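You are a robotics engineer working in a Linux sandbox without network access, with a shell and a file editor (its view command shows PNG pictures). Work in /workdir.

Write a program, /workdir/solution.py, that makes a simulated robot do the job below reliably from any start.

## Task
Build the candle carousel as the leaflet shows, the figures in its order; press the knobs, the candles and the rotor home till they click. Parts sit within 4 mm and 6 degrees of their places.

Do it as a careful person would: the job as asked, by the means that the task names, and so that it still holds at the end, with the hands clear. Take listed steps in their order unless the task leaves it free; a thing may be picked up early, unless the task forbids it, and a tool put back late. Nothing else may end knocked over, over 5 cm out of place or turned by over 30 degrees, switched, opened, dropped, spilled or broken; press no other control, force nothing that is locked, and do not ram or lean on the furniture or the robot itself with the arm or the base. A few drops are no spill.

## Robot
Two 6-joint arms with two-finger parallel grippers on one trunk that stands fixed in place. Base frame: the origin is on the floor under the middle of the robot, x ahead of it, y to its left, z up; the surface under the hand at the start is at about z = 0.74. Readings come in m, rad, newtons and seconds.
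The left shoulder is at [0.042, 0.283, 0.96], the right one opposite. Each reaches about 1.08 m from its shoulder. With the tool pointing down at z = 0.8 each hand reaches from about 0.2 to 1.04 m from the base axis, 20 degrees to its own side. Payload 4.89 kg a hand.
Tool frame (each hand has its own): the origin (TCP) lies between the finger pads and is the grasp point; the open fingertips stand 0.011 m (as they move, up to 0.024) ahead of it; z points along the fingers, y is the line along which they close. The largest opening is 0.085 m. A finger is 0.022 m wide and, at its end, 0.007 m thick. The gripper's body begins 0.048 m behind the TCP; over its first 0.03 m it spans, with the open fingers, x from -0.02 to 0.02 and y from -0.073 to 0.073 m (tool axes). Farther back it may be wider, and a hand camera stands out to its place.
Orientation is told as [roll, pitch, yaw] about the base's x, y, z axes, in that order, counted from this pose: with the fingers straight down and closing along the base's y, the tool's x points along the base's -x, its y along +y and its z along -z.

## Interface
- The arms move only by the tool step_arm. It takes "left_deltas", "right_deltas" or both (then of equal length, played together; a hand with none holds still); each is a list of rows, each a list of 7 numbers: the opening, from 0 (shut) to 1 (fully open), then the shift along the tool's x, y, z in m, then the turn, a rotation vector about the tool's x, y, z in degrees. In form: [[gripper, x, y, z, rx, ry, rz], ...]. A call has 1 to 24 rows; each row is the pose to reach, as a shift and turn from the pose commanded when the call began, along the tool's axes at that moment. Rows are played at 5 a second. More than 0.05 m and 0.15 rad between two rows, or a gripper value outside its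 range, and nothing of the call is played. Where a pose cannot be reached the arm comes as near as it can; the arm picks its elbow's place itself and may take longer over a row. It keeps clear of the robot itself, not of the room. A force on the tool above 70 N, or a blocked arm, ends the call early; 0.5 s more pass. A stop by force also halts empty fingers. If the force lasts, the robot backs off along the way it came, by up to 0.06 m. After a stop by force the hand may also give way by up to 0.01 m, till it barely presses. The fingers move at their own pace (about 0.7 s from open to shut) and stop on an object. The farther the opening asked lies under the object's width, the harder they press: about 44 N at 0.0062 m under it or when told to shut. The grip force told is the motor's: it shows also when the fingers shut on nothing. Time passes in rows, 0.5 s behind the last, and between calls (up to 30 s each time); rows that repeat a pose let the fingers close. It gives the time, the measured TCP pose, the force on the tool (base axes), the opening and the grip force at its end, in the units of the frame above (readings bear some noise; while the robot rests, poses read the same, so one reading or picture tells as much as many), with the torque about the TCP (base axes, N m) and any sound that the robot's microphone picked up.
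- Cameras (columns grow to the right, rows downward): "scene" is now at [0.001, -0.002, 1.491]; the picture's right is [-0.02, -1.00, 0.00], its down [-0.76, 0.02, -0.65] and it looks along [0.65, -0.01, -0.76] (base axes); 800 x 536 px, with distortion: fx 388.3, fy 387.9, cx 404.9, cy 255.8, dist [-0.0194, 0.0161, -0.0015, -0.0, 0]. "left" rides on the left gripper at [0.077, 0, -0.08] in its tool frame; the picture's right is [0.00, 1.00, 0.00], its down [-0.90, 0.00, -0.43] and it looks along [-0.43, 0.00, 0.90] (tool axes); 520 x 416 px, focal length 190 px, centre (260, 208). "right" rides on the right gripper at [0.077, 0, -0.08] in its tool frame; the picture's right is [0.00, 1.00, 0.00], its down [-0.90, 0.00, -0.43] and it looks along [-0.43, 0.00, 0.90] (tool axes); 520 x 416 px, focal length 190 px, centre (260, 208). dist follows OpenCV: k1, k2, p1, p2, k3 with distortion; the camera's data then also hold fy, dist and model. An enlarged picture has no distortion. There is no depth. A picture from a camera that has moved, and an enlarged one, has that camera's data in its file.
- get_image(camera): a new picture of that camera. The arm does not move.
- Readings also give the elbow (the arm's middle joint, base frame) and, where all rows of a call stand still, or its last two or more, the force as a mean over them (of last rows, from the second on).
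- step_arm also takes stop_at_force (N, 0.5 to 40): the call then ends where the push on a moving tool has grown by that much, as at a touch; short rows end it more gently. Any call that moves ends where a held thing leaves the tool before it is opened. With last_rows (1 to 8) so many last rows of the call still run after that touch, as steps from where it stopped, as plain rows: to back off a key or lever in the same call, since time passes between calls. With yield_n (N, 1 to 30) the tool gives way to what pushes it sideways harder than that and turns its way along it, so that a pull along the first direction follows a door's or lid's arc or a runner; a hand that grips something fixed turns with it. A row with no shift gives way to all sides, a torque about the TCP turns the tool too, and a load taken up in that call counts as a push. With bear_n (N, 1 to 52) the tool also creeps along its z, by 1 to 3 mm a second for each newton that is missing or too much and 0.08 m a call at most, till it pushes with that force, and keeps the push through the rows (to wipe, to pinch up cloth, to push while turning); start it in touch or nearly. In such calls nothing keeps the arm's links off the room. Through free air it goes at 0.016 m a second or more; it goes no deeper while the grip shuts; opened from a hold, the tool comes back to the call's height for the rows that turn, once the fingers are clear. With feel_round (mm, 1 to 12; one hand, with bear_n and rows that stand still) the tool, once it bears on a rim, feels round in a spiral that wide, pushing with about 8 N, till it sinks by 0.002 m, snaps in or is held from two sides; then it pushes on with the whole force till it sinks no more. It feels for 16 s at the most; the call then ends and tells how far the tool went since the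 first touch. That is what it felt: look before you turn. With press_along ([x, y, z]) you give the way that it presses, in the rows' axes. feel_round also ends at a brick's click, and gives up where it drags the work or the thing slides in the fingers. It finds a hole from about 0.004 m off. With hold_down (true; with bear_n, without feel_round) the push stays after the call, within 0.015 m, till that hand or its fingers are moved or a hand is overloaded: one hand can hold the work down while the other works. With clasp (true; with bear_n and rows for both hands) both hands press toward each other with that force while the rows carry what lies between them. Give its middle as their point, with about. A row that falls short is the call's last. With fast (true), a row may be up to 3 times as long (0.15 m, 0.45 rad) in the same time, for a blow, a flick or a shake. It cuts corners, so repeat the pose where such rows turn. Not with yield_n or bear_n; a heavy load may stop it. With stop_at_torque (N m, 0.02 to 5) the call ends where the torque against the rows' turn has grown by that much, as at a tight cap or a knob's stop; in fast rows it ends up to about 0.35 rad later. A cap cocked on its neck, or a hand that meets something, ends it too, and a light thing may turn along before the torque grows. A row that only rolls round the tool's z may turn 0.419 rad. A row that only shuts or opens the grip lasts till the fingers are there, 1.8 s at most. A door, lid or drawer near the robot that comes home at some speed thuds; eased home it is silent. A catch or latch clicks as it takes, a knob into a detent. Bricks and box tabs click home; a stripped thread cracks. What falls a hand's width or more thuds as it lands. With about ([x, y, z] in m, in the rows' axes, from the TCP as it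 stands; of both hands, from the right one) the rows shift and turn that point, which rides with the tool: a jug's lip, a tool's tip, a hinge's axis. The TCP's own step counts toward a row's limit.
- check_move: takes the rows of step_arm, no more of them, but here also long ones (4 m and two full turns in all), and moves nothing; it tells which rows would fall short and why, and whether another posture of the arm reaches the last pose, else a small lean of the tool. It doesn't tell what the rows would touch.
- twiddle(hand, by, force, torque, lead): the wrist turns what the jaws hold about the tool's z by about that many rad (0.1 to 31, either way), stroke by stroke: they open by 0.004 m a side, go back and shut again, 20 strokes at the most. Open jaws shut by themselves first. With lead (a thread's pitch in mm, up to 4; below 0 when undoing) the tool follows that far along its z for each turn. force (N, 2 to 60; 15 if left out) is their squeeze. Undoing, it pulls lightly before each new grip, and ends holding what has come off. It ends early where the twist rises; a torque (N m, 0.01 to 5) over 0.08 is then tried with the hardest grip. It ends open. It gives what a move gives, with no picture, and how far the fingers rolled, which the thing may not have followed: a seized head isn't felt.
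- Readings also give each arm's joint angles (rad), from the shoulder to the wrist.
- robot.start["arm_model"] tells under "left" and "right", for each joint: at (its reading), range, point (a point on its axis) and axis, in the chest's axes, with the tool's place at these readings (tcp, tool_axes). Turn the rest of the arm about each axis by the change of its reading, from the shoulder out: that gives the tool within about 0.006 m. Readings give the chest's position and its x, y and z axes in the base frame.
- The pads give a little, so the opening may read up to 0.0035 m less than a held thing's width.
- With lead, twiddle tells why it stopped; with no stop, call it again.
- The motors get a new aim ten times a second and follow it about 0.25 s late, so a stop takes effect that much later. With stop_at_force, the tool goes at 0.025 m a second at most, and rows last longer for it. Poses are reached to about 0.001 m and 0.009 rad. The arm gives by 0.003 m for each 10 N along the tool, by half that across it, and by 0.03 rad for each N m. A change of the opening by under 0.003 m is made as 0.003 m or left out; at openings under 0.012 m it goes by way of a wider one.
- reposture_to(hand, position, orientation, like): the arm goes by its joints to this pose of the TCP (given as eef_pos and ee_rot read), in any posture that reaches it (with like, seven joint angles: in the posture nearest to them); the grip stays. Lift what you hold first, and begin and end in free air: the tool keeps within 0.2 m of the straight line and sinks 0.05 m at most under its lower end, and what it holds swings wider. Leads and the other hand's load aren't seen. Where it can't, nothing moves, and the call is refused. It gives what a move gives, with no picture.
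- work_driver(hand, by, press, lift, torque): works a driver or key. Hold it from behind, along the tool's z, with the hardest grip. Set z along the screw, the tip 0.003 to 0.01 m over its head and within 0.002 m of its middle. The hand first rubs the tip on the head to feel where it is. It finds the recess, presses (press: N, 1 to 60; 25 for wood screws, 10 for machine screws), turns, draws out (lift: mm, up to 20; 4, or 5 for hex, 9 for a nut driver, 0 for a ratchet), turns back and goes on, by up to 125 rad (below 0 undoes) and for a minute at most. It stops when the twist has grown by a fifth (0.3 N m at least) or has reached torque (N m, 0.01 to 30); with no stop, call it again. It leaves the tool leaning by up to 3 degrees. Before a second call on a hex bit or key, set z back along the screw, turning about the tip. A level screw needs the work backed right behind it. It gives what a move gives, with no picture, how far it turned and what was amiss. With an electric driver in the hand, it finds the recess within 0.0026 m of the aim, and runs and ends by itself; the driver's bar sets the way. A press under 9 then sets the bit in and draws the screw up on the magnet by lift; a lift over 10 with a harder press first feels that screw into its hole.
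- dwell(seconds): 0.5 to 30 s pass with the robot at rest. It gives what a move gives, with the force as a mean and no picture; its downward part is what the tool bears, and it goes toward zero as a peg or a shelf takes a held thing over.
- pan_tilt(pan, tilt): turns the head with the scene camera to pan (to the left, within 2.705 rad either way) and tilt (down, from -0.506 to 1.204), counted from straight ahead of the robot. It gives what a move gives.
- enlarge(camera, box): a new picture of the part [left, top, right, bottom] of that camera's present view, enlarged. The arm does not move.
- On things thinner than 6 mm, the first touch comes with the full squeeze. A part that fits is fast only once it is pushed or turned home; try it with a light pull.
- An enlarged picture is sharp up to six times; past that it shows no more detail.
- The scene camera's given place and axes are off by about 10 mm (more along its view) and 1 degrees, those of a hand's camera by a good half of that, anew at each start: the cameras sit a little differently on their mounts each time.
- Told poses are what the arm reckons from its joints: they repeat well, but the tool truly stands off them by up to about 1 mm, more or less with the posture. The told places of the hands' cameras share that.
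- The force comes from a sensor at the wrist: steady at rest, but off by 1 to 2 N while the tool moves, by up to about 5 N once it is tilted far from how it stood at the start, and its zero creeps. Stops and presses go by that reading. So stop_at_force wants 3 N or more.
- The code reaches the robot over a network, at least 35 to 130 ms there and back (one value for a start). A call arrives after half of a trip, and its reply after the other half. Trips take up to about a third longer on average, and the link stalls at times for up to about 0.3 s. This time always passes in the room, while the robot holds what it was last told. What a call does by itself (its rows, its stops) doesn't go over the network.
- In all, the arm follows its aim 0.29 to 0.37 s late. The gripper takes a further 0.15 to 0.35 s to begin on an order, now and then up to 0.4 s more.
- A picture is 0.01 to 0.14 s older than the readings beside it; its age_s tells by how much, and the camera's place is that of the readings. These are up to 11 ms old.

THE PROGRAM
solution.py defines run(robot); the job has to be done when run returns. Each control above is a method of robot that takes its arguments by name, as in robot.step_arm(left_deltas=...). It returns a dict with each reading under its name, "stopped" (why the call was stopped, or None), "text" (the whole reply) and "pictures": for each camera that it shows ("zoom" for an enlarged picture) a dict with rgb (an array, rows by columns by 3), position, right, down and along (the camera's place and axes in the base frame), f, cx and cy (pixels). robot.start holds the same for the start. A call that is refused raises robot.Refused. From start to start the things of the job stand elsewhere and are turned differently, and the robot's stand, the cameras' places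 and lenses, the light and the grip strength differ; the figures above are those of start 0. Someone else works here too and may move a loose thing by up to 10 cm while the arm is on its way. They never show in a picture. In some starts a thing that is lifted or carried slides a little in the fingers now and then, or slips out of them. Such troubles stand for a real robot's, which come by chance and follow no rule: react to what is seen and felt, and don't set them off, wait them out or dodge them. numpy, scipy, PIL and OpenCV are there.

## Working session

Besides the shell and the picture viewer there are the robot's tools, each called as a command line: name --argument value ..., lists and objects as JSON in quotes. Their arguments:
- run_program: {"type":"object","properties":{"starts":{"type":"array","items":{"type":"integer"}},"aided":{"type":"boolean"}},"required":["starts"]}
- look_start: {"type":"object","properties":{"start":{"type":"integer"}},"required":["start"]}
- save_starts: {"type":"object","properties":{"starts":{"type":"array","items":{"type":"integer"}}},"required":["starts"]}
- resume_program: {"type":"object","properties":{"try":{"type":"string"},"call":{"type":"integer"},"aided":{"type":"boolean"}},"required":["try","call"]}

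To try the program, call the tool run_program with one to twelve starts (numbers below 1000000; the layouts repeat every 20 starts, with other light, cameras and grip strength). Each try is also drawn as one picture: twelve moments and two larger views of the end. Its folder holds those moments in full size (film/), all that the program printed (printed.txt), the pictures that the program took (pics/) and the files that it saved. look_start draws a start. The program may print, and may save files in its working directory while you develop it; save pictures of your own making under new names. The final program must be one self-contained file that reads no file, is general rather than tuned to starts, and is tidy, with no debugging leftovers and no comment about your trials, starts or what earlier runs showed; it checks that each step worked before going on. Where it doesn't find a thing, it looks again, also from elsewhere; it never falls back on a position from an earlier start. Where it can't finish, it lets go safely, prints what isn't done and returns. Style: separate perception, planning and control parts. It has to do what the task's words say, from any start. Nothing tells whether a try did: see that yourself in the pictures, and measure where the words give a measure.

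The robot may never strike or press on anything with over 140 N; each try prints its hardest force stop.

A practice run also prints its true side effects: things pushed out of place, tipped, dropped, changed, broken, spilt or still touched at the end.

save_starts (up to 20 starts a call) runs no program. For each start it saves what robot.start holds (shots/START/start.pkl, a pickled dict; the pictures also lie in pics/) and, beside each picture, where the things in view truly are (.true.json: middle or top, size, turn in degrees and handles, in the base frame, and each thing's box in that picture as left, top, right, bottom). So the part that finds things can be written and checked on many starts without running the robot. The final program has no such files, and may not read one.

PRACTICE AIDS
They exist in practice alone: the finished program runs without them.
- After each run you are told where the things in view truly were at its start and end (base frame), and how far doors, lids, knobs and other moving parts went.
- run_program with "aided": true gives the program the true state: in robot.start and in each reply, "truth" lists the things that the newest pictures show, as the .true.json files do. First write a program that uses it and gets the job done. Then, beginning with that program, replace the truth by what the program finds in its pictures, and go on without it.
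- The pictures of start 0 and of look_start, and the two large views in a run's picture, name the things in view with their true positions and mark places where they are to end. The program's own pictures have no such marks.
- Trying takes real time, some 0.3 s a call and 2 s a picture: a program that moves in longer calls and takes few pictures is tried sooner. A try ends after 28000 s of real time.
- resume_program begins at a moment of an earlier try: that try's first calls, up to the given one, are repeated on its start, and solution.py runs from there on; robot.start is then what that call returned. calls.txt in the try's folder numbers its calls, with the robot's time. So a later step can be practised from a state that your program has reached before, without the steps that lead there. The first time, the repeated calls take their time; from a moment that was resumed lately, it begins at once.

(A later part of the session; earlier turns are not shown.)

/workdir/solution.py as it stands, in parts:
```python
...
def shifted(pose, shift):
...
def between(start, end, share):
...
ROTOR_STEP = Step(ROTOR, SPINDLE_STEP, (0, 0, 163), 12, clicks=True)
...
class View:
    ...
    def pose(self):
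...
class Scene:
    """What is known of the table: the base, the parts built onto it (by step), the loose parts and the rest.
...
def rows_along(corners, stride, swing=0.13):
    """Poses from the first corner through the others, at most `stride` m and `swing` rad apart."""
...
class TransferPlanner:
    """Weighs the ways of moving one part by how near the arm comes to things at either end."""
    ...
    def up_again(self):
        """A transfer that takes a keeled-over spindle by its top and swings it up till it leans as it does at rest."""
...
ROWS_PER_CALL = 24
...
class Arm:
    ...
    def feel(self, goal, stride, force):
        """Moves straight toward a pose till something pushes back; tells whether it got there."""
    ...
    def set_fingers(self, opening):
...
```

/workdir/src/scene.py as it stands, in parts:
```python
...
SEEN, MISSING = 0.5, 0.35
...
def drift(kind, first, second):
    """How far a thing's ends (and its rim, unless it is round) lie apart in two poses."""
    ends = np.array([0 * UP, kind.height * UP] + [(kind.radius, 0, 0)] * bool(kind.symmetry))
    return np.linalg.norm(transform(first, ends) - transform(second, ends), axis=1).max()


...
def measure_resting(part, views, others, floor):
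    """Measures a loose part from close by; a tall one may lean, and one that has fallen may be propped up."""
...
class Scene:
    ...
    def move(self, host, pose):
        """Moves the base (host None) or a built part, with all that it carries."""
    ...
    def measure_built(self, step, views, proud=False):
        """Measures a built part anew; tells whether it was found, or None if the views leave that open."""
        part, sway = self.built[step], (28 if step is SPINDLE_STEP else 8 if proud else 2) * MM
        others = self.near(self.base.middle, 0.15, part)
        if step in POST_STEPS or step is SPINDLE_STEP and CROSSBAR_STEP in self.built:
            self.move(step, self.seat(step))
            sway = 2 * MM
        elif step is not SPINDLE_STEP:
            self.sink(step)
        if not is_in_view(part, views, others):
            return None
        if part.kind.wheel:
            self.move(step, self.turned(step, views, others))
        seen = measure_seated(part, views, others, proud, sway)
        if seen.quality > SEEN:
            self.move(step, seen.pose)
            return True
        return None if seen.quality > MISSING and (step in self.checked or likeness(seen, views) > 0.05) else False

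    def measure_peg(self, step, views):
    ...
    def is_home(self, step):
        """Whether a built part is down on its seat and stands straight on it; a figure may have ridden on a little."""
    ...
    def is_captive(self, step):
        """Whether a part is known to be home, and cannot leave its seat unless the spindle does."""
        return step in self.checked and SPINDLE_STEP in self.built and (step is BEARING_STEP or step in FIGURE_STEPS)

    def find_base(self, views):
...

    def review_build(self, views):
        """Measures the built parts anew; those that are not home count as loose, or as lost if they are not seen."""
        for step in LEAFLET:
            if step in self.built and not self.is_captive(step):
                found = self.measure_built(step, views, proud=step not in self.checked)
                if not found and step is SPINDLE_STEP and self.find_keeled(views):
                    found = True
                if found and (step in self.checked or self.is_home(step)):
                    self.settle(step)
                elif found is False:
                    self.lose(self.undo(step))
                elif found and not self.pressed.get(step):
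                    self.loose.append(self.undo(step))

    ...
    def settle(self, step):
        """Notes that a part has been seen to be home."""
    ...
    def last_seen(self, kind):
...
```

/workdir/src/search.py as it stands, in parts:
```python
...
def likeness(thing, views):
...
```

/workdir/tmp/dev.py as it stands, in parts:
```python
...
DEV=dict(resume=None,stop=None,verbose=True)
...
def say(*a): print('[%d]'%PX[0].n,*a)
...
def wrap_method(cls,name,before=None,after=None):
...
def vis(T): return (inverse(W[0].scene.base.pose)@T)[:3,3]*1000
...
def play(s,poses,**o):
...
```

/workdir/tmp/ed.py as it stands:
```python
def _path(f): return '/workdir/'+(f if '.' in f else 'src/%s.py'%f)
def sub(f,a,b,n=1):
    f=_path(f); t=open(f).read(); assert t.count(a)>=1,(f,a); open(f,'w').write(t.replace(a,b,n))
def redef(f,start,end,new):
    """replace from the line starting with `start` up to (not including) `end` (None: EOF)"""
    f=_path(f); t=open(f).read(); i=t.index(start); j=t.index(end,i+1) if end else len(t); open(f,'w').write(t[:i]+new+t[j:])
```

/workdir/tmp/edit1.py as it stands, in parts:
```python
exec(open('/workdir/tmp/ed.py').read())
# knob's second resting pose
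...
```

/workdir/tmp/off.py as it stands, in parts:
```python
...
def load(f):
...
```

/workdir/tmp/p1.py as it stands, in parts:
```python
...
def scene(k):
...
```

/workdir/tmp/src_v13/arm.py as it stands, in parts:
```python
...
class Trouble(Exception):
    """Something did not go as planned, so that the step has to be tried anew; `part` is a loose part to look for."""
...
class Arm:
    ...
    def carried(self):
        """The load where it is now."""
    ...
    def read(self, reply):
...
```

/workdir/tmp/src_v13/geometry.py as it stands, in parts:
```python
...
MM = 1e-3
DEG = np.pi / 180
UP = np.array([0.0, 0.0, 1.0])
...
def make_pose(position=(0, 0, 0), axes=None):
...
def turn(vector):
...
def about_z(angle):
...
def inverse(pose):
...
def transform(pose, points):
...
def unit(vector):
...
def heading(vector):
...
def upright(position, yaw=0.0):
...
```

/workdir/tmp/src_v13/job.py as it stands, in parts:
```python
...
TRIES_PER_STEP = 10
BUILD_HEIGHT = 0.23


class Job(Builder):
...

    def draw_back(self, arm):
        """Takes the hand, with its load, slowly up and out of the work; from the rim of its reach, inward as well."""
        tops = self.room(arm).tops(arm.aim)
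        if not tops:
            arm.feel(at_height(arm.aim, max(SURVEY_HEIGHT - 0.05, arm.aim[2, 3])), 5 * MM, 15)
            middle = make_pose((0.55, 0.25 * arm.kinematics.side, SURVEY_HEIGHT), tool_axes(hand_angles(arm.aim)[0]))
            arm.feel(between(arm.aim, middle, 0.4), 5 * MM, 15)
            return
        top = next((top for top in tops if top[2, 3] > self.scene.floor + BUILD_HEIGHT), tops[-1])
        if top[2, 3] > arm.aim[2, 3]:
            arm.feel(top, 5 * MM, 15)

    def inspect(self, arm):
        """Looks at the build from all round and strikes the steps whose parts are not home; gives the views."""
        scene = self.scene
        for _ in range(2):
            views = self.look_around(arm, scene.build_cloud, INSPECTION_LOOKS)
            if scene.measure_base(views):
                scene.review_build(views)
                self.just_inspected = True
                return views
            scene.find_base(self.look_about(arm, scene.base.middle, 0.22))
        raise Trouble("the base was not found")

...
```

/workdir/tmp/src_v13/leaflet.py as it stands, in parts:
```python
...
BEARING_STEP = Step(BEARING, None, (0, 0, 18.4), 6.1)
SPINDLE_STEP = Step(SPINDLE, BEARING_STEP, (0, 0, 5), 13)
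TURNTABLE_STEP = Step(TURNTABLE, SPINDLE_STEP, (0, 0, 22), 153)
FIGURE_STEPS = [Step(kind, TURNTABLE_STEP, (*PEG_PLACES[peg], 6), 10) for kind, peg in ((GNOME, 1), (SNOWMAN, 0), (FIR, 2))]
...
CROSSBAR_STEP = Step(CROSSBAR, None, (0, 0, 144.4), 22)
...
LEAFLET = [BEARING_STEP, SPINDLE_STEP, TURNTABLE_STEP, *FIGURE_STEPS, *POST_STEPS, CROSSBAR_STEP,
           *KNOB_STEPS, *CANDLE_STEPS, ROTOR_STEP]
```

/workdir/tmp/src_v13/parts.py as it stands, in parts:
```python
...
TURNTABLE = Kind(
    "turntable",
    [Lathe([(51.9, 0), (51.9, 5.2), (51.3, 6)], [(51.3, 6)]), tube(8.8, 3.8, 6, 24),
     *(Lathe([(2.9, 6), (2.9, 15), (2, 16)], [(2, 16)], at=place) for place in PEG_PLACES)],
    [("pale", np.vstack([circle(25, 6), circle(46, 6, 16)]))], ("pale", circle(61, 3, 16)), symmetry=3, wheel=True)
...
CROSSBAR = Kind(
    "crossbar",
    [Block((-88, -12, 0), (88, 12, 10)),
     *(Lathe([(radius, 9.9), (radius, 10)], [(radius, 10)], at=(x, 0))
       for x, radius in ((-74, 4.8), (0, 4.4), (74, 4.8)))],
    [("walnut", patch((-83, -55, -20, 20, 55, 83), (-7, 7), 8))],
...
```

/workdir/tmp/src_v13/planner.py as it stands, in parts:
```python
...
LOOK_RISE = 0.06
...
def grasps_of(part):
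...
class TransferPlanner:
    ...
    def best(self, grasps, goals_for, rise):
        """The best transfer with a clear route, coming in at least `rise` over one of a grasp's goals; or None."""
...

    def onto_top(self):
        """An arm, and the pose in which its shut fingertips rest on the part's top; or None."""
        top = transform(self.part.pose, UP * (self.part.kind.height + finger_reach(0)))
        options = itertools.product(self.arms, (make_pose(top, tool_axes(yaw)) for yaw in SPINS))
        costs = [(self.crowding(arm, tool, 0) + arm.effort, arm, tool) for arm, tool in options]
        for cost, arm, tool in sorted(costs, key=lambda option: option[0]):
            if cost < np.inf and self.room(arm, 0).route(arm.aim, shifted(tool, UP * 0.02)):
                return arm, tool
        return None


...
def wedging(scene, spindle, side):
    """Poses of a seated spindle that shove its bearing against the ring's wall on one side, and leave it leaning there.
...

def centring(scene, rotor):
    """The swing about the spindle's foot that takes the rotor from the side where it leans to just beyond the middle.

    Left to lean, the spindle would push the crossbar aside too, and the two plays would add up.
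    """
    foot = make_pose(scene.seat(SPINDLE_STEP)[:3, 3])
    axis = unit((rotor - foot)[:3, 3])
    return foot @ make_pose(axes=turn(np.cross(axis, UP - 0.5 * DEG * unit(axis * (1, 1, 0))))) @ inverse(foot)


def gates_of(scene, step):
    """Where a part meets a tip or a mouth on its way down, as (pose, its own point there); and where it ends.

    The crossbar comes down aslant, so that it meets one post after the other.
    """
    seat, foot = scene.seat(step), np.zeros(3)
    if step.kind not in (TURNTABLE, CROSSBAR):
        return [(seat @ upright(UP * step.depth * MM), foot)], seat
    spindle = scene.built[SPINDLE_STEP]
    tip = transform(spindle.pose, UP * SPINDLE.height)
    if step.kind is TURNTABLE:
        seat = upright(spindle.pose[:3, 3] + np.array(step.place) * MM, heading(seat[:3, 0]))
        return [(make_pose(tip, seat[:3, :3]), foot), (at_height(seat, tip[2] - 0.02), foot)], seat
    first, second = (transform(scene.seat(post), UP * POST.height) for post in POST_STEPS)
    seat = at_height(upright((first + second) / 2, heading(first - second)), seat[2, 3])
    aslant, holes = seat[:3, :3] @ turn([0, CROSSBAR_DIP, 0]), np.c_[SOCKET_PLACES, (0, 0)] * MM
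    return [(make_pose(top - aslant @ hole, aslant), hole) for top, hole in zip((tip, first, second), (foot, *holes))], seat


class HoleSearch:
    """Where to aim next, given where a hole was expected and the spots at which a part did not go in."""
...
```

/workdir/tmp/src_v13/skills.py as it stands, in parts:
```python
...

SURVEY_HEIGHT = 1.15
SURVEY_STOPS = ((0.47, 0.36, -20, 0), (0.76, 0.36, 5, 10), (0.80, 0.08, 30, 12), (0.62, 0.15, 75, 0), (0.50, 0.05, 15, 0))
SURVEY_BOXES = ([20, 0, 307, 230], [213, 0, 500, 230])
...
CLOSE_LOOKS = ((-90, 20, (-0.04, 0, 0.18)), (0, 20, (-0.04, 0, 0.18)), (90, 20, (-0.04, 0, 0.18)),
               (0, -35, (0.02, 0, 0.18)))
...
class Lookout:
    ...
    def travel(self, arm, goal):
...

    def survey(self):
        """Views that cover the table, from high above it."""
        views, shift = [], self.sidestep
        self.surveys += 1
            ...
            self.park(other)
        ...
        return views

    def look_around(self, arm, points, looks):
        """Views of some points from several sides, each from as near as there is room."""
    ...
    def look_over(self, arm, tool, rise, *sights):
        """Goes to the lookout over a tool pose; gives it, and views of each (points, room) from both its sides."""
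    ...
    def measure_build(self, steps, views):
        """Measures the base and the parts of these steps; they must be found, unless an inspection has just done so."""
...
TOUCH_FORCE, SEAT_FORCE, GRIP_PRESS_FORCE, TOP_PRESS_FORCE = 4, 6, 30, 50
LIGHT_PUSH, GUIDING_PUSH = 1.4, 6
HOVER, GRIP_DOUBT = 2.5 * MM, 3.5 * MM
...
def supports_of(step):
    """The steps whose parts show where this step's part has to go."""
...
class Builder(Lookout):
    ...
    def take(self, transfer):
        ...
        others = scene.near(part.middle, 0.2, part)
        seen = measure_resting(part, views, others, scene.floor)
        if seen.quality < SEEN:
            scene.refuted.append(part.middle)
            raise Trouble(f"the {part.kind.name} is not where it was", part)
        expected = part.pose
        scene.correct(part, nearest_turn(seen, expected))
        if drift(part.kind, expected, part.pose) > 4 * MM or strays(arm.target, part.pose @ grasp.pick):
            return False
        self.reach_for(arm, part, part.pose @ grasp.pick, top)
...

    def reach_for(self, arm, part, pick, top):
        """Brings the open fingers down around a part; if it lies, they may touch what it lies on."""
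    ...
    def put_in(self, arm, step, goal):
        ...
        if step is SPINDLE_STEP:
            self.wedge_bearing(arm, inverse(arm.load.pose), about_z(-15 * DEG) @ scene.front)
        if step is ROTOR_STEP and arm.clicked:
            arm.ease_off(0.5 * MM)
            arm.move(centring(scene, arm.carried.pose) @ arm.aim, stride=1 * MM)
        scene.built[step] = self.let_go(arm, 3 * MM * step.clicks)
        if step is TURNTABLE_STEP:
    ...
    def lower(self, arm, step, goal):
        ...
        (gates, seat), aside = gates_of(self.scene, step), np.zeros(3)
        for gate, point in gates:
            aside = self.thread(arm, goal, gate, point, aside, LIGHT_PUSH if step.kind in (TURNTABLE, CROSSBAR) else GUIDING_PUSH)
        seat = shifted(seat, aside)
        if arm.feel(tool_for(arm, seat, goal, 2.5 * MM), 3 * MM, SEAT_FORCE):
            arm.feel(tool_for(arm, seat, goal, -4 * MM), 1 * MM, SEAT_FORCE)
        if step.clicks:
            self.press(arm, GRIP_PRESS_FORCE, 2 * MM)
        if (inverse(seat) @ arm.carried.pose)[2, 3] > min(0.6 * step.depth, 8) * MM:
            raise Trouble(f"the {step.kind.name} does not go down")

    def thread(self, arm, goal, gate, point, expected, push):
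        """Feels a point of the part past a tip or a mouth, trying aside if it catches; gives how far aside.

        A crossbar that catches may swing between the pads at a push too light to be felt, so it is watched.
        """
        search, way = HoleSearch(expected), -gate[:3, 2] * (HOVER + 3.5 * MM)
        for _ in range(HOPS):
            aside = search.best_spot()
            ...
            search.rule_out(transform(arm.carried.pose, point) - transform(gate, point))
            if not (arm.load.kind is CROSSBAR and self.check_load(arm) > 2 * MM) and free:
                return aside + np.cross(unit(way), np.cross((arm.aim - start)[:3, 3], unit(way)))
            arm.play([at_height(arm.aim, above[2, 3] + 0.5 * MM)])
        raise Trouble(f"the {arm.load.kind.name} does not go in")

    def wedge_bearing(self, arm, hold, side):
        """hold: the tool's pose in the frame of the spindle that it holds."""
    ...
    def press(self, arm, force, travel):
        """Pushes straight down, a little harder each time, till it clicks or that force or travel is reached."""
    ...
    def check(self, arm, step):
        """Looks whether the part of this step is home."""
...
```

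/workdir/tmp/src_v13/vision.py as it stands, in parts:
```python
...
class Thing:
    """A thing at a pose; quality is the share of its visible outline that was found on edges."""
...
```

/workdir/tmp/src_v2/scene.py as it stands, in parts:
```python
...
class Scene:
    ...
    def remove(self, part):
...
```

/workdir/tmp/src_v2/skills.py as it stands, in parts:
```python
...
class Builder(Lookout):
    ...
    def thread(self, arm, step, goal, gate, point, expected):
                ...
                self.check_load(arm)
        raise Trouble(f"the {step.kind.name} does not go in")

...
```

```bash
cd /workdir && cat > tmp/edit2.py <<'E'
exec(open('/workdir/tmp/ed.py').read())
sub('scene','''    """How far a thing's ends (and its rim, unless it is round) lie apart in two poses."""
    ends = np.array([0 * UP, kind.height * UP] + [(kind.radius, 0, 0)] * bool(kind.symmetry))
''','''    """How far a thing's ends (and, unless it is round, a point aside) lie apart in two poses."""
    ends = np.array([0 * UP, kind.height * UP] + [(0.02 if kind.wheel else kind.radius, 0, 0)] * bool(kind.symmetry))
''')
sub('scene','''        return None if seen.quality > MISSING and (step in self.checked or likeness(seen, views) > 0.05) else False
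''','''        glimpsed = seen.quality > MISSING and (step in self.checked or likeness(seen, views) > 0.05)
        return None if glimpsed or self.is_captive(step) else False
''')
sub('scene','''        """Whether a part is known to be home, and cannot leave its seat unless the spindle does."""
        return step in self.checked and SPINDLE_STEP in self.built and (step is BEARING_STEP or step in FIGURE_STEPS)
''','''        """Whether a part is known to be home, and cannot leave its seat unless the spindle or the crossbar does."""
        if step in (SPINDLE_STEP, TURNTABLE_STEP):
            return CROSSBAR_STEP in self.checked
        return step in self.checked and SPINDLE_STEP in self.built and (step is BEARING_STEP or step in FIGURE_STEPS)

    def off_axis(self, step):
        """How far a built part's middle stands from the base's axis."""
        return np.hypot(*transform(inverse(self.base.pose), self.built[step].middle)[:2])
''')
sub('scene','''    def review_build(self, views):
        """Measures the built parts anew; those that are not home count as loose, or as lost if they are not seen."""
        for step in LEAFLET:
            if step in self.built and not self.is_captive(step):
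''','''    def find_seated(self, step, lost, views):
        """Looks whether a lost part is on this step's seat after all; if so, it counts as built."""
        seat = self.seat(step)
        spin = heading((inverse(seat) @ lost.pose)[:3, 0]) * step.kind.wheel
        part = self.built[step] = Thing(step.kind, seat @ upright((0, 0, 0), spin))
        if self.measure_built(step, views, proud=True) and self.is_home(step) and likeness(part, views) > 0.15:
            self.settle(step)
            self.lost.remove(lost)
        else:
            del self.built[step]

    def review_build(self, views):
        """Measures the built parts anew; those that are not home count as loose, or as lost if they are not seen."""
        for step in LEAFLET:
            if step not in self.built:
                if step.kind in self.wanted and self.last_seen(step.kind) and step.host in (None, *self.built):
                    self.find_seated(step, self.last_seen(step.kind)[0], views)
            elif step in (SPINDLE_STEP, TURNTABLE_STEP) or not self.is_captive(step):
''')
# pressing only once the part is down; deeper gate for parts that click
sub('skills','''        for gate, point in gates:
            aside = self.thread(arm, goal, gate, point, aside, LIGHT_PUSH if step.kind in (TURNTABLE, CROSSBAR) else GUIDING_PUSH)
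''','''        for gate, point in gates:
            aside = self.thread(arm, step, goal, gate, point, aside)
''')
sub('skills','''        if step.clicks:
            self.press(arm, GRIP_PRESS_FORCE, 2 * MM)
        if (inverse(seat) @ arm.carried.pose)[2, 3] > min(0.6 * step.depth, 8) * MM:
            raise Trouble(f"the {step.kind.name} does not go down")

    def thread(self, arm, goal, gate, point, expected, push):''','''        if (inverse(seat) @ arm.carried.pose)[2, 3] > min(0.6 * step.depth, 8) * MM:
            raise Trouble(f"the {step.kind.name} does not go down")
        if step.clicks:
            self.press(arm, GRIP_PRESS_FORCE, 2 * MM)

    def thread(self, arm, step, goal, gate, point, expected):''')
sub('skills','''        search, way = HoleSearch(expected), -gate[:3, 2] * (HOVER + 3.5 * MM)
''','''        search, way = HoleSearch(expected), -gate[:3, 2] * (HOVER + (5.5 if step.clicks else 3.5) * MM)
        push = LIGHT_PUSH if step.kind in (TURNTABLE, CROSSBAR) else GUIDING_PUSH
''')
sub('skills','if not (arm.load.kind is CROSSBAR and self.check_load','if not (step.kind is CROSSBAR and self.check_load')
sub('skills','raise Trouble(f"the {arm.load.kind.name} does not go in")','raise Trouble(f"the {step.kind.name} does not go in")')
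# second look
sub('skills','''        seen = measure_resting(part, views, others, scene.floor)
        if seen.quality < SEEN:
''','''        seen = measure_resting(part, views, others, scene.floor)
        if seen.quality < SEEN:
            self.draw_back(arm)
            views = self.look_around(arm, part.cloud, CLOSE_LOOKS)
            seen, arm.opening = measure_resting(part, views, others, scene.floor), grasp.opening
            self.travel(arm, top)
        if seen.quality < SEEN:
''')
t=open('/workdir/src/job.py').read(); i=t.index('    def draw_back'); j=t.index('    def inspect'); db=t[i:j]
sub('job',db,''); sub('job','BUILD_HEIGHT = 0.23\n','')
sub('skills','    def survey(self):',db+'    def survey(self):')
sub('skills','SURVEY_HEIGHT = 1.15\n','SURVEY_HEIGHT, BUILD_HEIGHT = 1.15, 0.23\n')
# centring
redef('planner','def centring(','def gates_of','''def centring(scene, rotor):
    """Poses of a seated rotor that shove the crossbar away from the side to which the spindle leans, and lean it back.

    Else the crossbar's play on its posts may add to the spindle's play in the crossbar.
    """
    foot = make_pose(scene.seat(SPINDLE_STEP)[:3, 3])
    axis = unit((rotor - foot)[:3, 3])
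    swings = [turn(np.cross(axis, UP + lean * DEG * unit(axis * (1, 1, 0)))) for lean in (-0.85, -0.85, 0.45, 0.45)]
    return [foot @ make_pose(axes=swing) @ inverse(foot) @ rotor for swing in swings]


''')
sub('planner','''    def onto_top(self):''','''    def in_place(self):
        """A transfer that takes hold of the part and leaves it where it is."""
        return self.best(grasps_of(self.part), lambda grasp: [self.part.pose], LOOK_RISE)

    def onto_top(self):''')
sub('skills','''            arm.move(centring(scene, arm.carried.pose) @ arm.aim, stride=1 * MM)
''','''            self.swing(arm, centring(scene, arm.carried.pose), inverse(arm.load.pose))
''')
sub('skills','''            self.wedge_bearing(arm, inverse(arm.load.pose), about_z(-15 * DEG) @ scene.front)
''','''            self.swing(arm, wedging(scene, arm.carried.pose, about_z(-15 * DEG) @ scene.front), inverse(arm.load.pose), 2 * MM)
''')
E
grep -n "wedge_bearing" -r src tmp/dev.py
```

```text
src/skills.py:305:            self.wedge_bearing(arm, inverse(arm.load.pose), about_z(-15 * DEG) @ scene.front)
src/skills.py:350:    def wedge_bearing(self, arm, hold, side):
src/skills.py:430:                self.wedge_bearing(arm, grasp.hold, unit(spindle.pose[:3, 2] * (1, 1, 0)))
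```

```bash
cd /workdir && python - <<'E'
t=open('/workdir/tmp/edit2.py').read()
i=t.index("sub('skills','''            arm.move(centring")
t=t[:i].replace("(-0.85, -0.85, 0.45, 0.45)","(-0.85,) * 3 + (0.45,) * 2")+'''
sub('skills',"""            arm.move(centring(scene, arm.carried.pose) @ arm.aim, stride=1 * MM)
""","""            self.centre_rotor(arm, inverse(arm.load.pose))
""")
sub('skills',"""    def lower_figure(self""",\'\'\'    def centre_rotor(self, arm, hold):
        """hold: the tool's pose in the frame of the rotor that it holds."""
        poses = [pose @ hold for pose in centring(self.scene, arm.pose @ inverse(hold))]
        arm.play(rows_along([arm.aim, *poses], 1 * MM))

    def lower_figure(self\'\'\')
redef('skills','    def right_spindle','    def check(self',\'\'\'    def check(self, arm, step):
        """Looks whether the part of this step is home."""
        scene = self.scene
        _, views = self.look_over(arm, arm.aim, 0.025, (scene.build_cloud, 5 * MM), (scene.built[step].cloud, 10 * MM))
        self.measure_build([each for each in supports_of(step) if each is not BEARING_STEP], views)
        found = scene.measure_built(step, views, proud=True)
        if not (found and scene.is_home(step) or found is not False and scene.pressed.get(step)):
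            raise Trouble(f"the {step.kind.name} is not home")
        scene.settle(step)

    # ---- setting built parts right

    def take_hold(self, step, transfer):
        """Shuts the fingers on a built part; tells whether they have it."""
        if transfer is None:
            raise Trouble(f"there is no way to get at the {step.kind.name}")
        arm, grasp, part = transfer.arm, transfer.grasp, transfer.part
        arm.opening, arm.target = grasp.opening, part.pose @ grasp.pick
        top, views = self.look_over(arm, arm.target, LOOK_RISE, (part.cloud, 12 * MM))
        self.measure_build([step], views)
        self.reach_for(arm, part, part.pose @ grasp.pick, top)
        arm.set_fingers(0)
        return abs(arm.width - grasp.width) < GRIP_DOUBT

    def leave_hold(self, transfer):
        """Opens the fingers and lifts the hand off a built part; gives its arm."""
        arm = transfer.arm
        arm.set_fingers(transfer.grasp.opening)
        arm.move(shifted(arm.aim, UP * LOOK_RISE), stride=0.01)
        return arm

    def right_spindle(self):
        """Swings a keeled-over spindle up again, with all that it carries; gives the arm that did it."""
        scene, spindle = self.scene, self.scene.built[SPINDLE_STEP]
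        transfer = TransferPlanner(self.arms, scene, spindle).up_again()
        if self.take_hold(SPINDLE_STEP, transfer):
            arm, hold = transfer.arm, transfer.grasp.hold
            start, end = (pose @ make_pose(UP * 2 * MM) for pose in (spindle.pose, transfer.goal))
            if arm.play([between(start, end, share) @ hold for share in np.linspace(0, 1, ROWS_PER_CALL)]):
                arm.feel(shifted(arm.aim, -UP * 5 * MM), 1 * MM, TOUCH_FORCE)
                self.wedge_bearing(arm, hold, unit(spindle.pose[:3, 2] * (1, 1, 0)))
                scene.move(BEARING_STEP, scene.seat(BEARING_STEP))
                scene.move(SPINDLE_STEP, transfer.goal)
                scene.checked -= set(FIGURE_STEPS)
        return self.leave_hold(transfer)

    def right_rotor(self):
        """Brings a rotor that stands too far aside nearer to the base's axis; gives the arm that did it."""
        transfer = TransferPlanner(self.arms, self.scene, self.scene.built[ROTOR_STEP]).in_place()
        if self.take_hold(ROTOR_STEP, transfer):
            self.centre_rotor(transfer.arm, transfer.grasp.hold)
        return self.leave_hold(transfer)
#CUT
\'\'\')
t=open('/workdir/src/skills.py').read(); open('/workdir/src/skills.py','w').write(t[:t.index('#CUT')])
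sub('job',"""                self.inspect(self.working_arm)
                if not self.open_steps:
                    return
""","""                self.inspect(self.working_arm)
                for _ in range(CENTRINGS):
                    if not self.open_steps and self.scene.off_axis(ROTOR_STEP) > ROTOR_PLAY:
                        self.inspect(self.right_rotor())
                if not self.open_steps:
                    return
""")
sub('job','TRIES_PER_STEP = 10\\n','TRIES_PER_STEP, CENTRINGS = 10, 3\\nROTOR_PLAY, TOLERANCE = 3 * MM, 4 * MM\\n')
sub('job',"""        left = ", ".join(step.kind.name for step in self.open_steps)
        print(f"Not done: {left}." if left else "The carousel is built.")
""","""        if self.open_steps:
            print(f"Not done: {', '.join(step.kind.name for step in self.open_steps)}.")
        elif self.scene.off_axis(ROTOR_STEP) > TOLERANCE:
            print("Not done: centring the rotor.")
        else:
            print("The carousel is built.")
""")
'''
open('/workdir/tmp/edit2.py','w').write(t)
E
python tmp/edit2.py && cat >> tmp/dev.py <<'E'
_off=Scene.off_axis
def off_axis(s,step):
    if step not in s.built: return 0.0
    r=_off(s,step); say('  OFF AXIS %.1f'%(r*1000),vis(make_pose(s.built[step].middle))[:2],'bar',vis(s.built[CROSSBAR_STEP].pose)[:2] if CROSSBAR_STEP in s.built else None); return r+DEV.get('off_extra',0)
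Scene.off_axis=off_axis
wrap_method(Builder,'right_rotor',after=lambda s,r:say('  RIGHTED rotor'))
wrap_method(Scene,'find_seated',after=lambda s,r,step,*a:step in s.built and say('  SEATED AFTER ALL',step.kind.name))
E
./mk "DEV['keys']=('Trouble','Error','NOT','END','TOP','WANTED','Not done','RIGHTED','AFTER ALL'); DEV['maxrec']=14" && sed -n '/    def take(self/,/def reach_for/p;/def press_from_above/,$p' src/skills.py && cat src/job.py && python -m pyflakes solution.py 2>&1 | head
```

```text
3216 lines
    def take(self, transfer):
        """Looks at a part from close by and takes it; tells False if it lies too far off for this transfer."""
        scene, part, arm, grasp = self.scene, transfer.part, transfer.arm, transfer.grasp
        arm.opening, arm.target = grasp.opening, part.pose @ grasp.pick
        top, views = self.look_over(arm, arm.target, LOOK_RISE, (part.cloud, 12 * MM))
        others = scene.near(part.middle, 0.2, part)
        seen = measure_resting(part, views, others, scene.floor)
        if seen.quality < SEEN:
            self.draw_back(arm)
            views = self.look_around(arm, part.cloud, CLOSE_LOOKS)
            seen, arm.opening = measure_resting(part, views, others, scene.floor), grasp.opening
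            self.travel(arm, top)
        if seen.quality < SEEN:
            scene.refuted.append(part.middle)
            raise Trouble(f"the {part.kind.name} is not where it was", part)
        expected = part.pose
        scene.correct(part, nearest_turn(seen, expected))
        if drift(part.kind, expected, part.pose) > 4 * MM or strays(arm.target, part.pose @ grasp.pick):
            return False
        self.reach_for(arm, part, part.pose @ grasp.pick, top)
        last_view = arm.look_at(part.cloud, 5 * MM)
        if fit(part, [last_view], table_freedom(part, MM), others=others).quality < 0.6 * seen.quality:
            raise Trouble(f"the {part.kind.name} has been moved", part)
        part.pose = fit(part, [*views, last_view], table_freedom(part, MM), others=others).pose
        self.grip(arm, part, grasp)
        way = UP if is_on_side(part) or is_on_edge(part) else part.pose[:3, 2]
        arm.feel(shifted(arm.aim, way * (0.04 if part.kind.wheel else 0.025)), 5 * MM, 12)
        return True

    def reach_for(self, arm, part, pick, top):
    def press_from_above(self, step):
        """Presses a part home with the shut fingertips; gives the arm that did it."""
        found = TransferPlanner(self.arms, self.scene, self.scene.built[step]).onto_top()
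        if found is None:
            raise Trouble(f"there is no room to press the {step.kind.name}")
        arm, tool = found
        arm.opening, arm.clicked = 0.0, False
        self.travel(arm, shifted(tool, UP * 0.02))
        arm.feel(shifted(tool, -UP * 4 * MM), 2 * MM, TOUCH_FORCE)
        self.press(arm, TOP_PRESS_FORCE, 10 * MM)
        self.scene.pressed[step] = arm.clicked
        arm.move(shifted(tool, UP * 0.015), stride=0.01)
        return arm

    def check(self, arm, step):
        """Looks whether the part of this step is home."""
        scene = self.scene
        _, views = self.look_over(arm, arm.aim, 0.025, (scene.build_cloud, 5 * MM), (scene.built[step].cloud, 10 * MM))
        self.measure_build([each for each in supports_of(step) if each is not BEARING_STEP], views)
        found = scene.measure_built(step, views, proud=True)
        if not (found and scene.is_home(step) or found is not False and scene.pressed.get(step)):
            raise Trouble(f"the {step.kind.name} is not home")
        scene.settle(step)

    # ---- setting built parts right

    def take_hold(self, step, transfer):
        """Shuts the fingers on a built part; tells whether they have it."""
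        if transfer is None:
            raise Trouble(f"there is no way to get at the {step.kind.name}")
        arm, grasp, part = transfer.arm, transfer.grasp, transfer.part
        arm.opening, arm.target = grasp.opening, part.pose @ grasp.pick
        top, views = self.look_over(arm, arm.target, LOOK_RISE, (part.cloud, 12 * MM))
        self.measure_build([step], views)
        self.reach_for(arm, part, part.pose @ grasp.pick, top)
        arm.set_fingers(0)
        return abs(arm.width - grasp.width) < GRIP_DOUBT

    def leave_hold(self, transfer):
        """Opens the fingers and lifts the hand off a built part; gives its arm."""
        arm = transfer.arm
        arm.set_fingers(transfer.grasp.opening)
        arm.move(shifted(arm.aim, UP * LOOK_RISE), stride=0.01)
        return arm

    def right_spindle(self):
        """Swings a keeled-over spindle up again, with all that it carries; gives the arm that did it."""
        scene, spindle = self.scene, self.scene.built[SPINDLE_STEP]
        transfer = TransferPlanner(self.arms, scene, spindle).up_again()
        if self.take_hold(SPINDLE_STEP, transfer):
            arm, hold = transfer.arm, transfer.grasp.hold
            start, end = (pose @ make_pose(UP * 2 * MM) for pose in (spindle.pose, transfer.goal))
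            if arm.play([between(start, end, share) @ hold for share in np.linspace(0, 1, ROWS_PER_CALL)]):
                arm.feel(shifted(arm.aim, -UP * 5 * MM), 1 * MM, TOUCH_FORCE)
                self.wedge_bearing(arm, hold, unit(spindle.pose[:3, 2] * (1, 1, 0)))
                scene.move(BEARING_STEP, scene.seat(BEARING_STEP))
                scene.move(SPINDLE_STEP, transfer.goal)
                scene.checked -= set(FIGURE_STEPS)
        return self.leave_hold(transfer)

    def right_rotor(self):
        """Brings a rotor that stands too far aside nearer to the base's axis; gives the arm that did it."""
        transfer = TransferPlanner(self.arms, self.scene, self.scene.built[ROTOR_STEP]).in_place()
        if self.take_hold(ROTOR_STEP, transfer):
            self.centre_rotor(transfer.arm, transfer.grasp.hold)
        return self.leave_hold(transfer)
from skills import *
# ======================================================================================
# The job: the leaflet step by step, with a fresh look at everything whenever a step fails.
# ======================================================================================

TRIES_PER_STEP, CENTRINGS = 10, 3
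ROTOR_PLAY, TOLERANCE = 3 * MM, 4 * MM


class Job(Builder):
    @property
    def working_arm(self):
        return max(self.arms, key=lambda arm: (bool(arm.load), not arm.parked))

    @property
    def open_steps(self):
        return self.scene.open_steps if self.ready else LEAFLET

    def inspect(self, arm):
        """Looks at the build from all round and strikes the steps whose parts are not home; gives the views."""
        scene = self.scene
        for _ in range(2):
            views = self.look_around(arm, scene.build_cloud, INSPECTION_LOOKS)
            if scene.measure_base(views):
                scene.review_build(views)
                self.just_inspected = True
                return views
            scene.find_base(self.look_about(arm, scene.base.middle, 0.22))
        raise Trouble("the base was not found")

    def recover(self, trouble):
        """Takes a fresh look at the build and, unless a part is in hand, at the table."""
        arm, scene = self.working_arm, self.scene
        if isinstance(trouble, Slip):
            scene.lose(trouble.part)
            scene.lose(Thing(trouble.part.kind, arm.taken_from))
            arm.set_fingers(arm.load_width + RELEASE_PLAY)
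        elif arm.target is not None:
            arm.failed_at.append(arm.target)
        arm.target, arm.misses = None, arm.misses + 1
        self.draw_back(arm)
        views = self.look_about(arm, trouble.part.middle, 0.15) if trouble.part else []
        views += self.inspect(arm)
        if scene.is_keeled_over:
            if arm.load:
                self.put_away(arm)
            views = self.inspect(self.right_spindle())
            if scene.is_keeled_over:
                raise Trouble("the spindle has keeled over")
        if not arm.load and (scene.wanted or trouble.part):
            for part in scene.take_stock(views + self.survey()):
                scene.confirm(part, self.look_closely(part))
            scene.close_search()

    def look_closely(self, part):
        """Views of a part from all round, by the arm on its side."""
        arm = max(self.arms, key=lambda arm: arm.kinematics.side * part.middle[1])
        return self.look_around(arm, part.cloud, CLOSE_LOOKS)

    def work(self):
        """Builds till an inspection finds all parts home, or till a step has failed too often."""
        failures, trouble = Counter(), None
        while max(failures.values(), default=0) < TRIES_PER_STEP:
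            try:
                if not self.ready:
                    self.get_ready()
                elif trouble:
                    self.recover(trouble)
                while self.open_steps:
                    self.build(self.open_steps[0])
                self.inspect(self.working_arm)
                for _ in range(CENTRINGS):
                    if not self.open_steps and self.scene.off_axis(ROTOR_STEP) > ROTOR_PLAY:
                        self.inspect(self.right_rotor())
                if not self.open_steps:
                    return
                raise Trouble("not all parts are home")
            except Trouble as newest:
                print(f"Trouble: {newest}.")
                failures[next(iter(self.open_steps), None)] += 1
                trouble = newest

    def finish(self):
        """Sets down what is still in hand, takes both hands clear, and tells what is left to do."""
        for arm in self.arms * 3:
            try:
                if arm.load:
                    self.put_away(arm)
                self.park(arm)
            except Trouble as trouble:
                print(f"Trouble: {trouble}.")
        if self.open_steps:
            print(f"Not done: {', '.join(step.kind.name for step in self.open_steps)}.")
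        elif self.scene.off_axis(ROTOR_STEP) > TOLERANCE:
            print("Not done: centring the rotor.")
        else:
            print("The carousel is built.")


def run(robot):
    job = Job(robot)
    job.work()
    job.finish()
python3.13: No module named pyflakes
```

```bash
cd /workdir; ls; wc -l src/*.py; cat mk; tail -5 solution.py
```

```text
build.py
mk
pics
runs
shots
solution.py
src
start0
stock_1.pkl
tmp
   149 src/arm.py
   127 src/fallen.py
    99 src/geometry.py
   103 src/job.py
    66 src/kinematics.py
    31 src/leaflet.py
   170 src/parts.py
   613 src/planner.py
   464 src/scene.py
   274 src/search.py
   174 src/shapes.py
   488 src/skills.py
   311 src/vision.py
  3069 total
#!/bin/bash
# ./mk [python overrides]: dev build
cd /workdir; echo "$1" > tmp/over.py; python build.py tmp/dev.py tmp/over.py && python -c "import ast;ast.parse(open('solution.py').read())"
wrap_method(Builder,'right_rotor',after=lambda s,r:say('  RIGHTED rotor'))
wrap_method(Scene,'find_seated',after=lambda s,r,step,*a:step in s.built and say('  SEATED AFTER ALL',step.kind.name))


DEV['keys']=('Trouble','Error','NOT','END','TOP','WANTED','Not done','RIGHTED','AFTER ALL'); DEV['maxrec']=14
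```

```bash
cd /workdir; cat src/job.py
```

```text
from skills import *
# ======================================================================================
# The job: the leaflet step by step, with a fresh look at everything whenever a step fails.
# ======================================================================================

TRIES_PER_STEP, CENTRINGS = 10, 3
ROTOR_PLAY, TOLERANCE = 3 * MM, 4 * MM


class Job(Builder):
    @property
    def working_arm(self):
        return max(self.arms, key=lambda arm: (bool(arm.load), not arm.parked))

    @property
    def open_steps(self):
        return self.scene.open_steps if self.ready else LEAFLET

    def inspect(self, arm):
        """Looks at the build from all round and strikes the steps whose parts are not home; gives the views."""
        scene = self.scene
        for _ in range(2):
            views = self.look_around(arm, scene.build_cloud, INSPECTION_LOOKS)
            if scene.measure_base(views):
                scene.review_build(views)
                self.just_inspected = True
                return views
            scene.find_base(self.look_about(arm, scene.base.middle, 0.22))
        raise Trouble("the base was not found")

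    def recover(self, trouble):
        """Takes a fresh look at the build and, unless a part is in hand, at the table."""
        arm, scene = self.working_arm, self.scene
        if isinstance(trouble, Slip):
            scene.lose(trouble.part)
            scene.lose(Thing(trouble.part.kind, arm.taken_from))
            arm.set_fingers(arm.load_width + RELEASE_PLAY)
        elif arm.target is not None:
            arm.failed_at.append(arm.target)
        arm.target, arm.misses = None, arm.misses + 1
        self.draw_back(arm)
        views = self.look_about(arm, trouble.part.middle, 0.15) if trouble.part else []
        views += self.inspect(arm)
        if scene.is_keeled_over:
            if arm.load:
                self.put_away(arm)
            views = self.inspect(self.right_spindle())
            if scene.is_keeled_over:
                raise Trouble("the spindle has keeled over")
        if not arm.load and (scene.wanted or trouble.part):
            for part in scene.take_stock(views + self.survey()):
                scene.confirm(part, self.look_closely(part))
            scene.close_search()

    def look_closely(self, part):
        """Views of a part from all round, by the arm on its side."""
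        arm = max(self.arms, key=lambda arm: arm.kinematics.side * part.middle[1])
        return self.look_around(arm, part.cloud, CLOSE_LOOKS)

    def work(self):
        """Builds till an inspection finds all parts home, or till a step has failed too often."""
        failures, trouble = Counter(), None
        while max(failures.values(), default=0) < TRIES_PER_STEP:
            try:
                if not self.ready:
                    self.get_ready()
                elif trouble:
                    self.recover(trouble)
                while self.open_steps:
                    self.build(self.open_steps[0])
                self.inspect(self.working_arm)
                for _ in range(CENTRINGS):
                    if not self.open_steps and self.scene.off_axis(ROTOR_STEP) > ROTOR_PLAY:
                        self.inspect(self.right_rotor())
                if not self.open_steps:
                    return
                raise Trouble("not all parts are home")
            except Trouble as newest:
                print(f"Trouble: {newest}.")
                failures[next(iter(self.open_steps), None)] += 1
                trouble = newest

    def finish(self):
        """Sets down what is still in hand, takes both hands clear, and tells what is left to do."""
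        for arm in self.arms * 3:
            try:
                if arm.load:
                    self.put_away(arm)
                self.park(arm)
            except Trouble as trouble:
                print(f"Trouble: {trouble}.")
        if self.open_steps:
            print(f"Not done: {', '.join(step.kind.name for step in self.open_steps)}.")
        elif self.scene.off_axis(ROTOR_STEP) > TOLERANCE:
            print("Not done: centring the rotor.")
        else:
            print("The carousel is built.")


def run(robot):
    job = Job(robot)
    job.work()
    job.finish()
```

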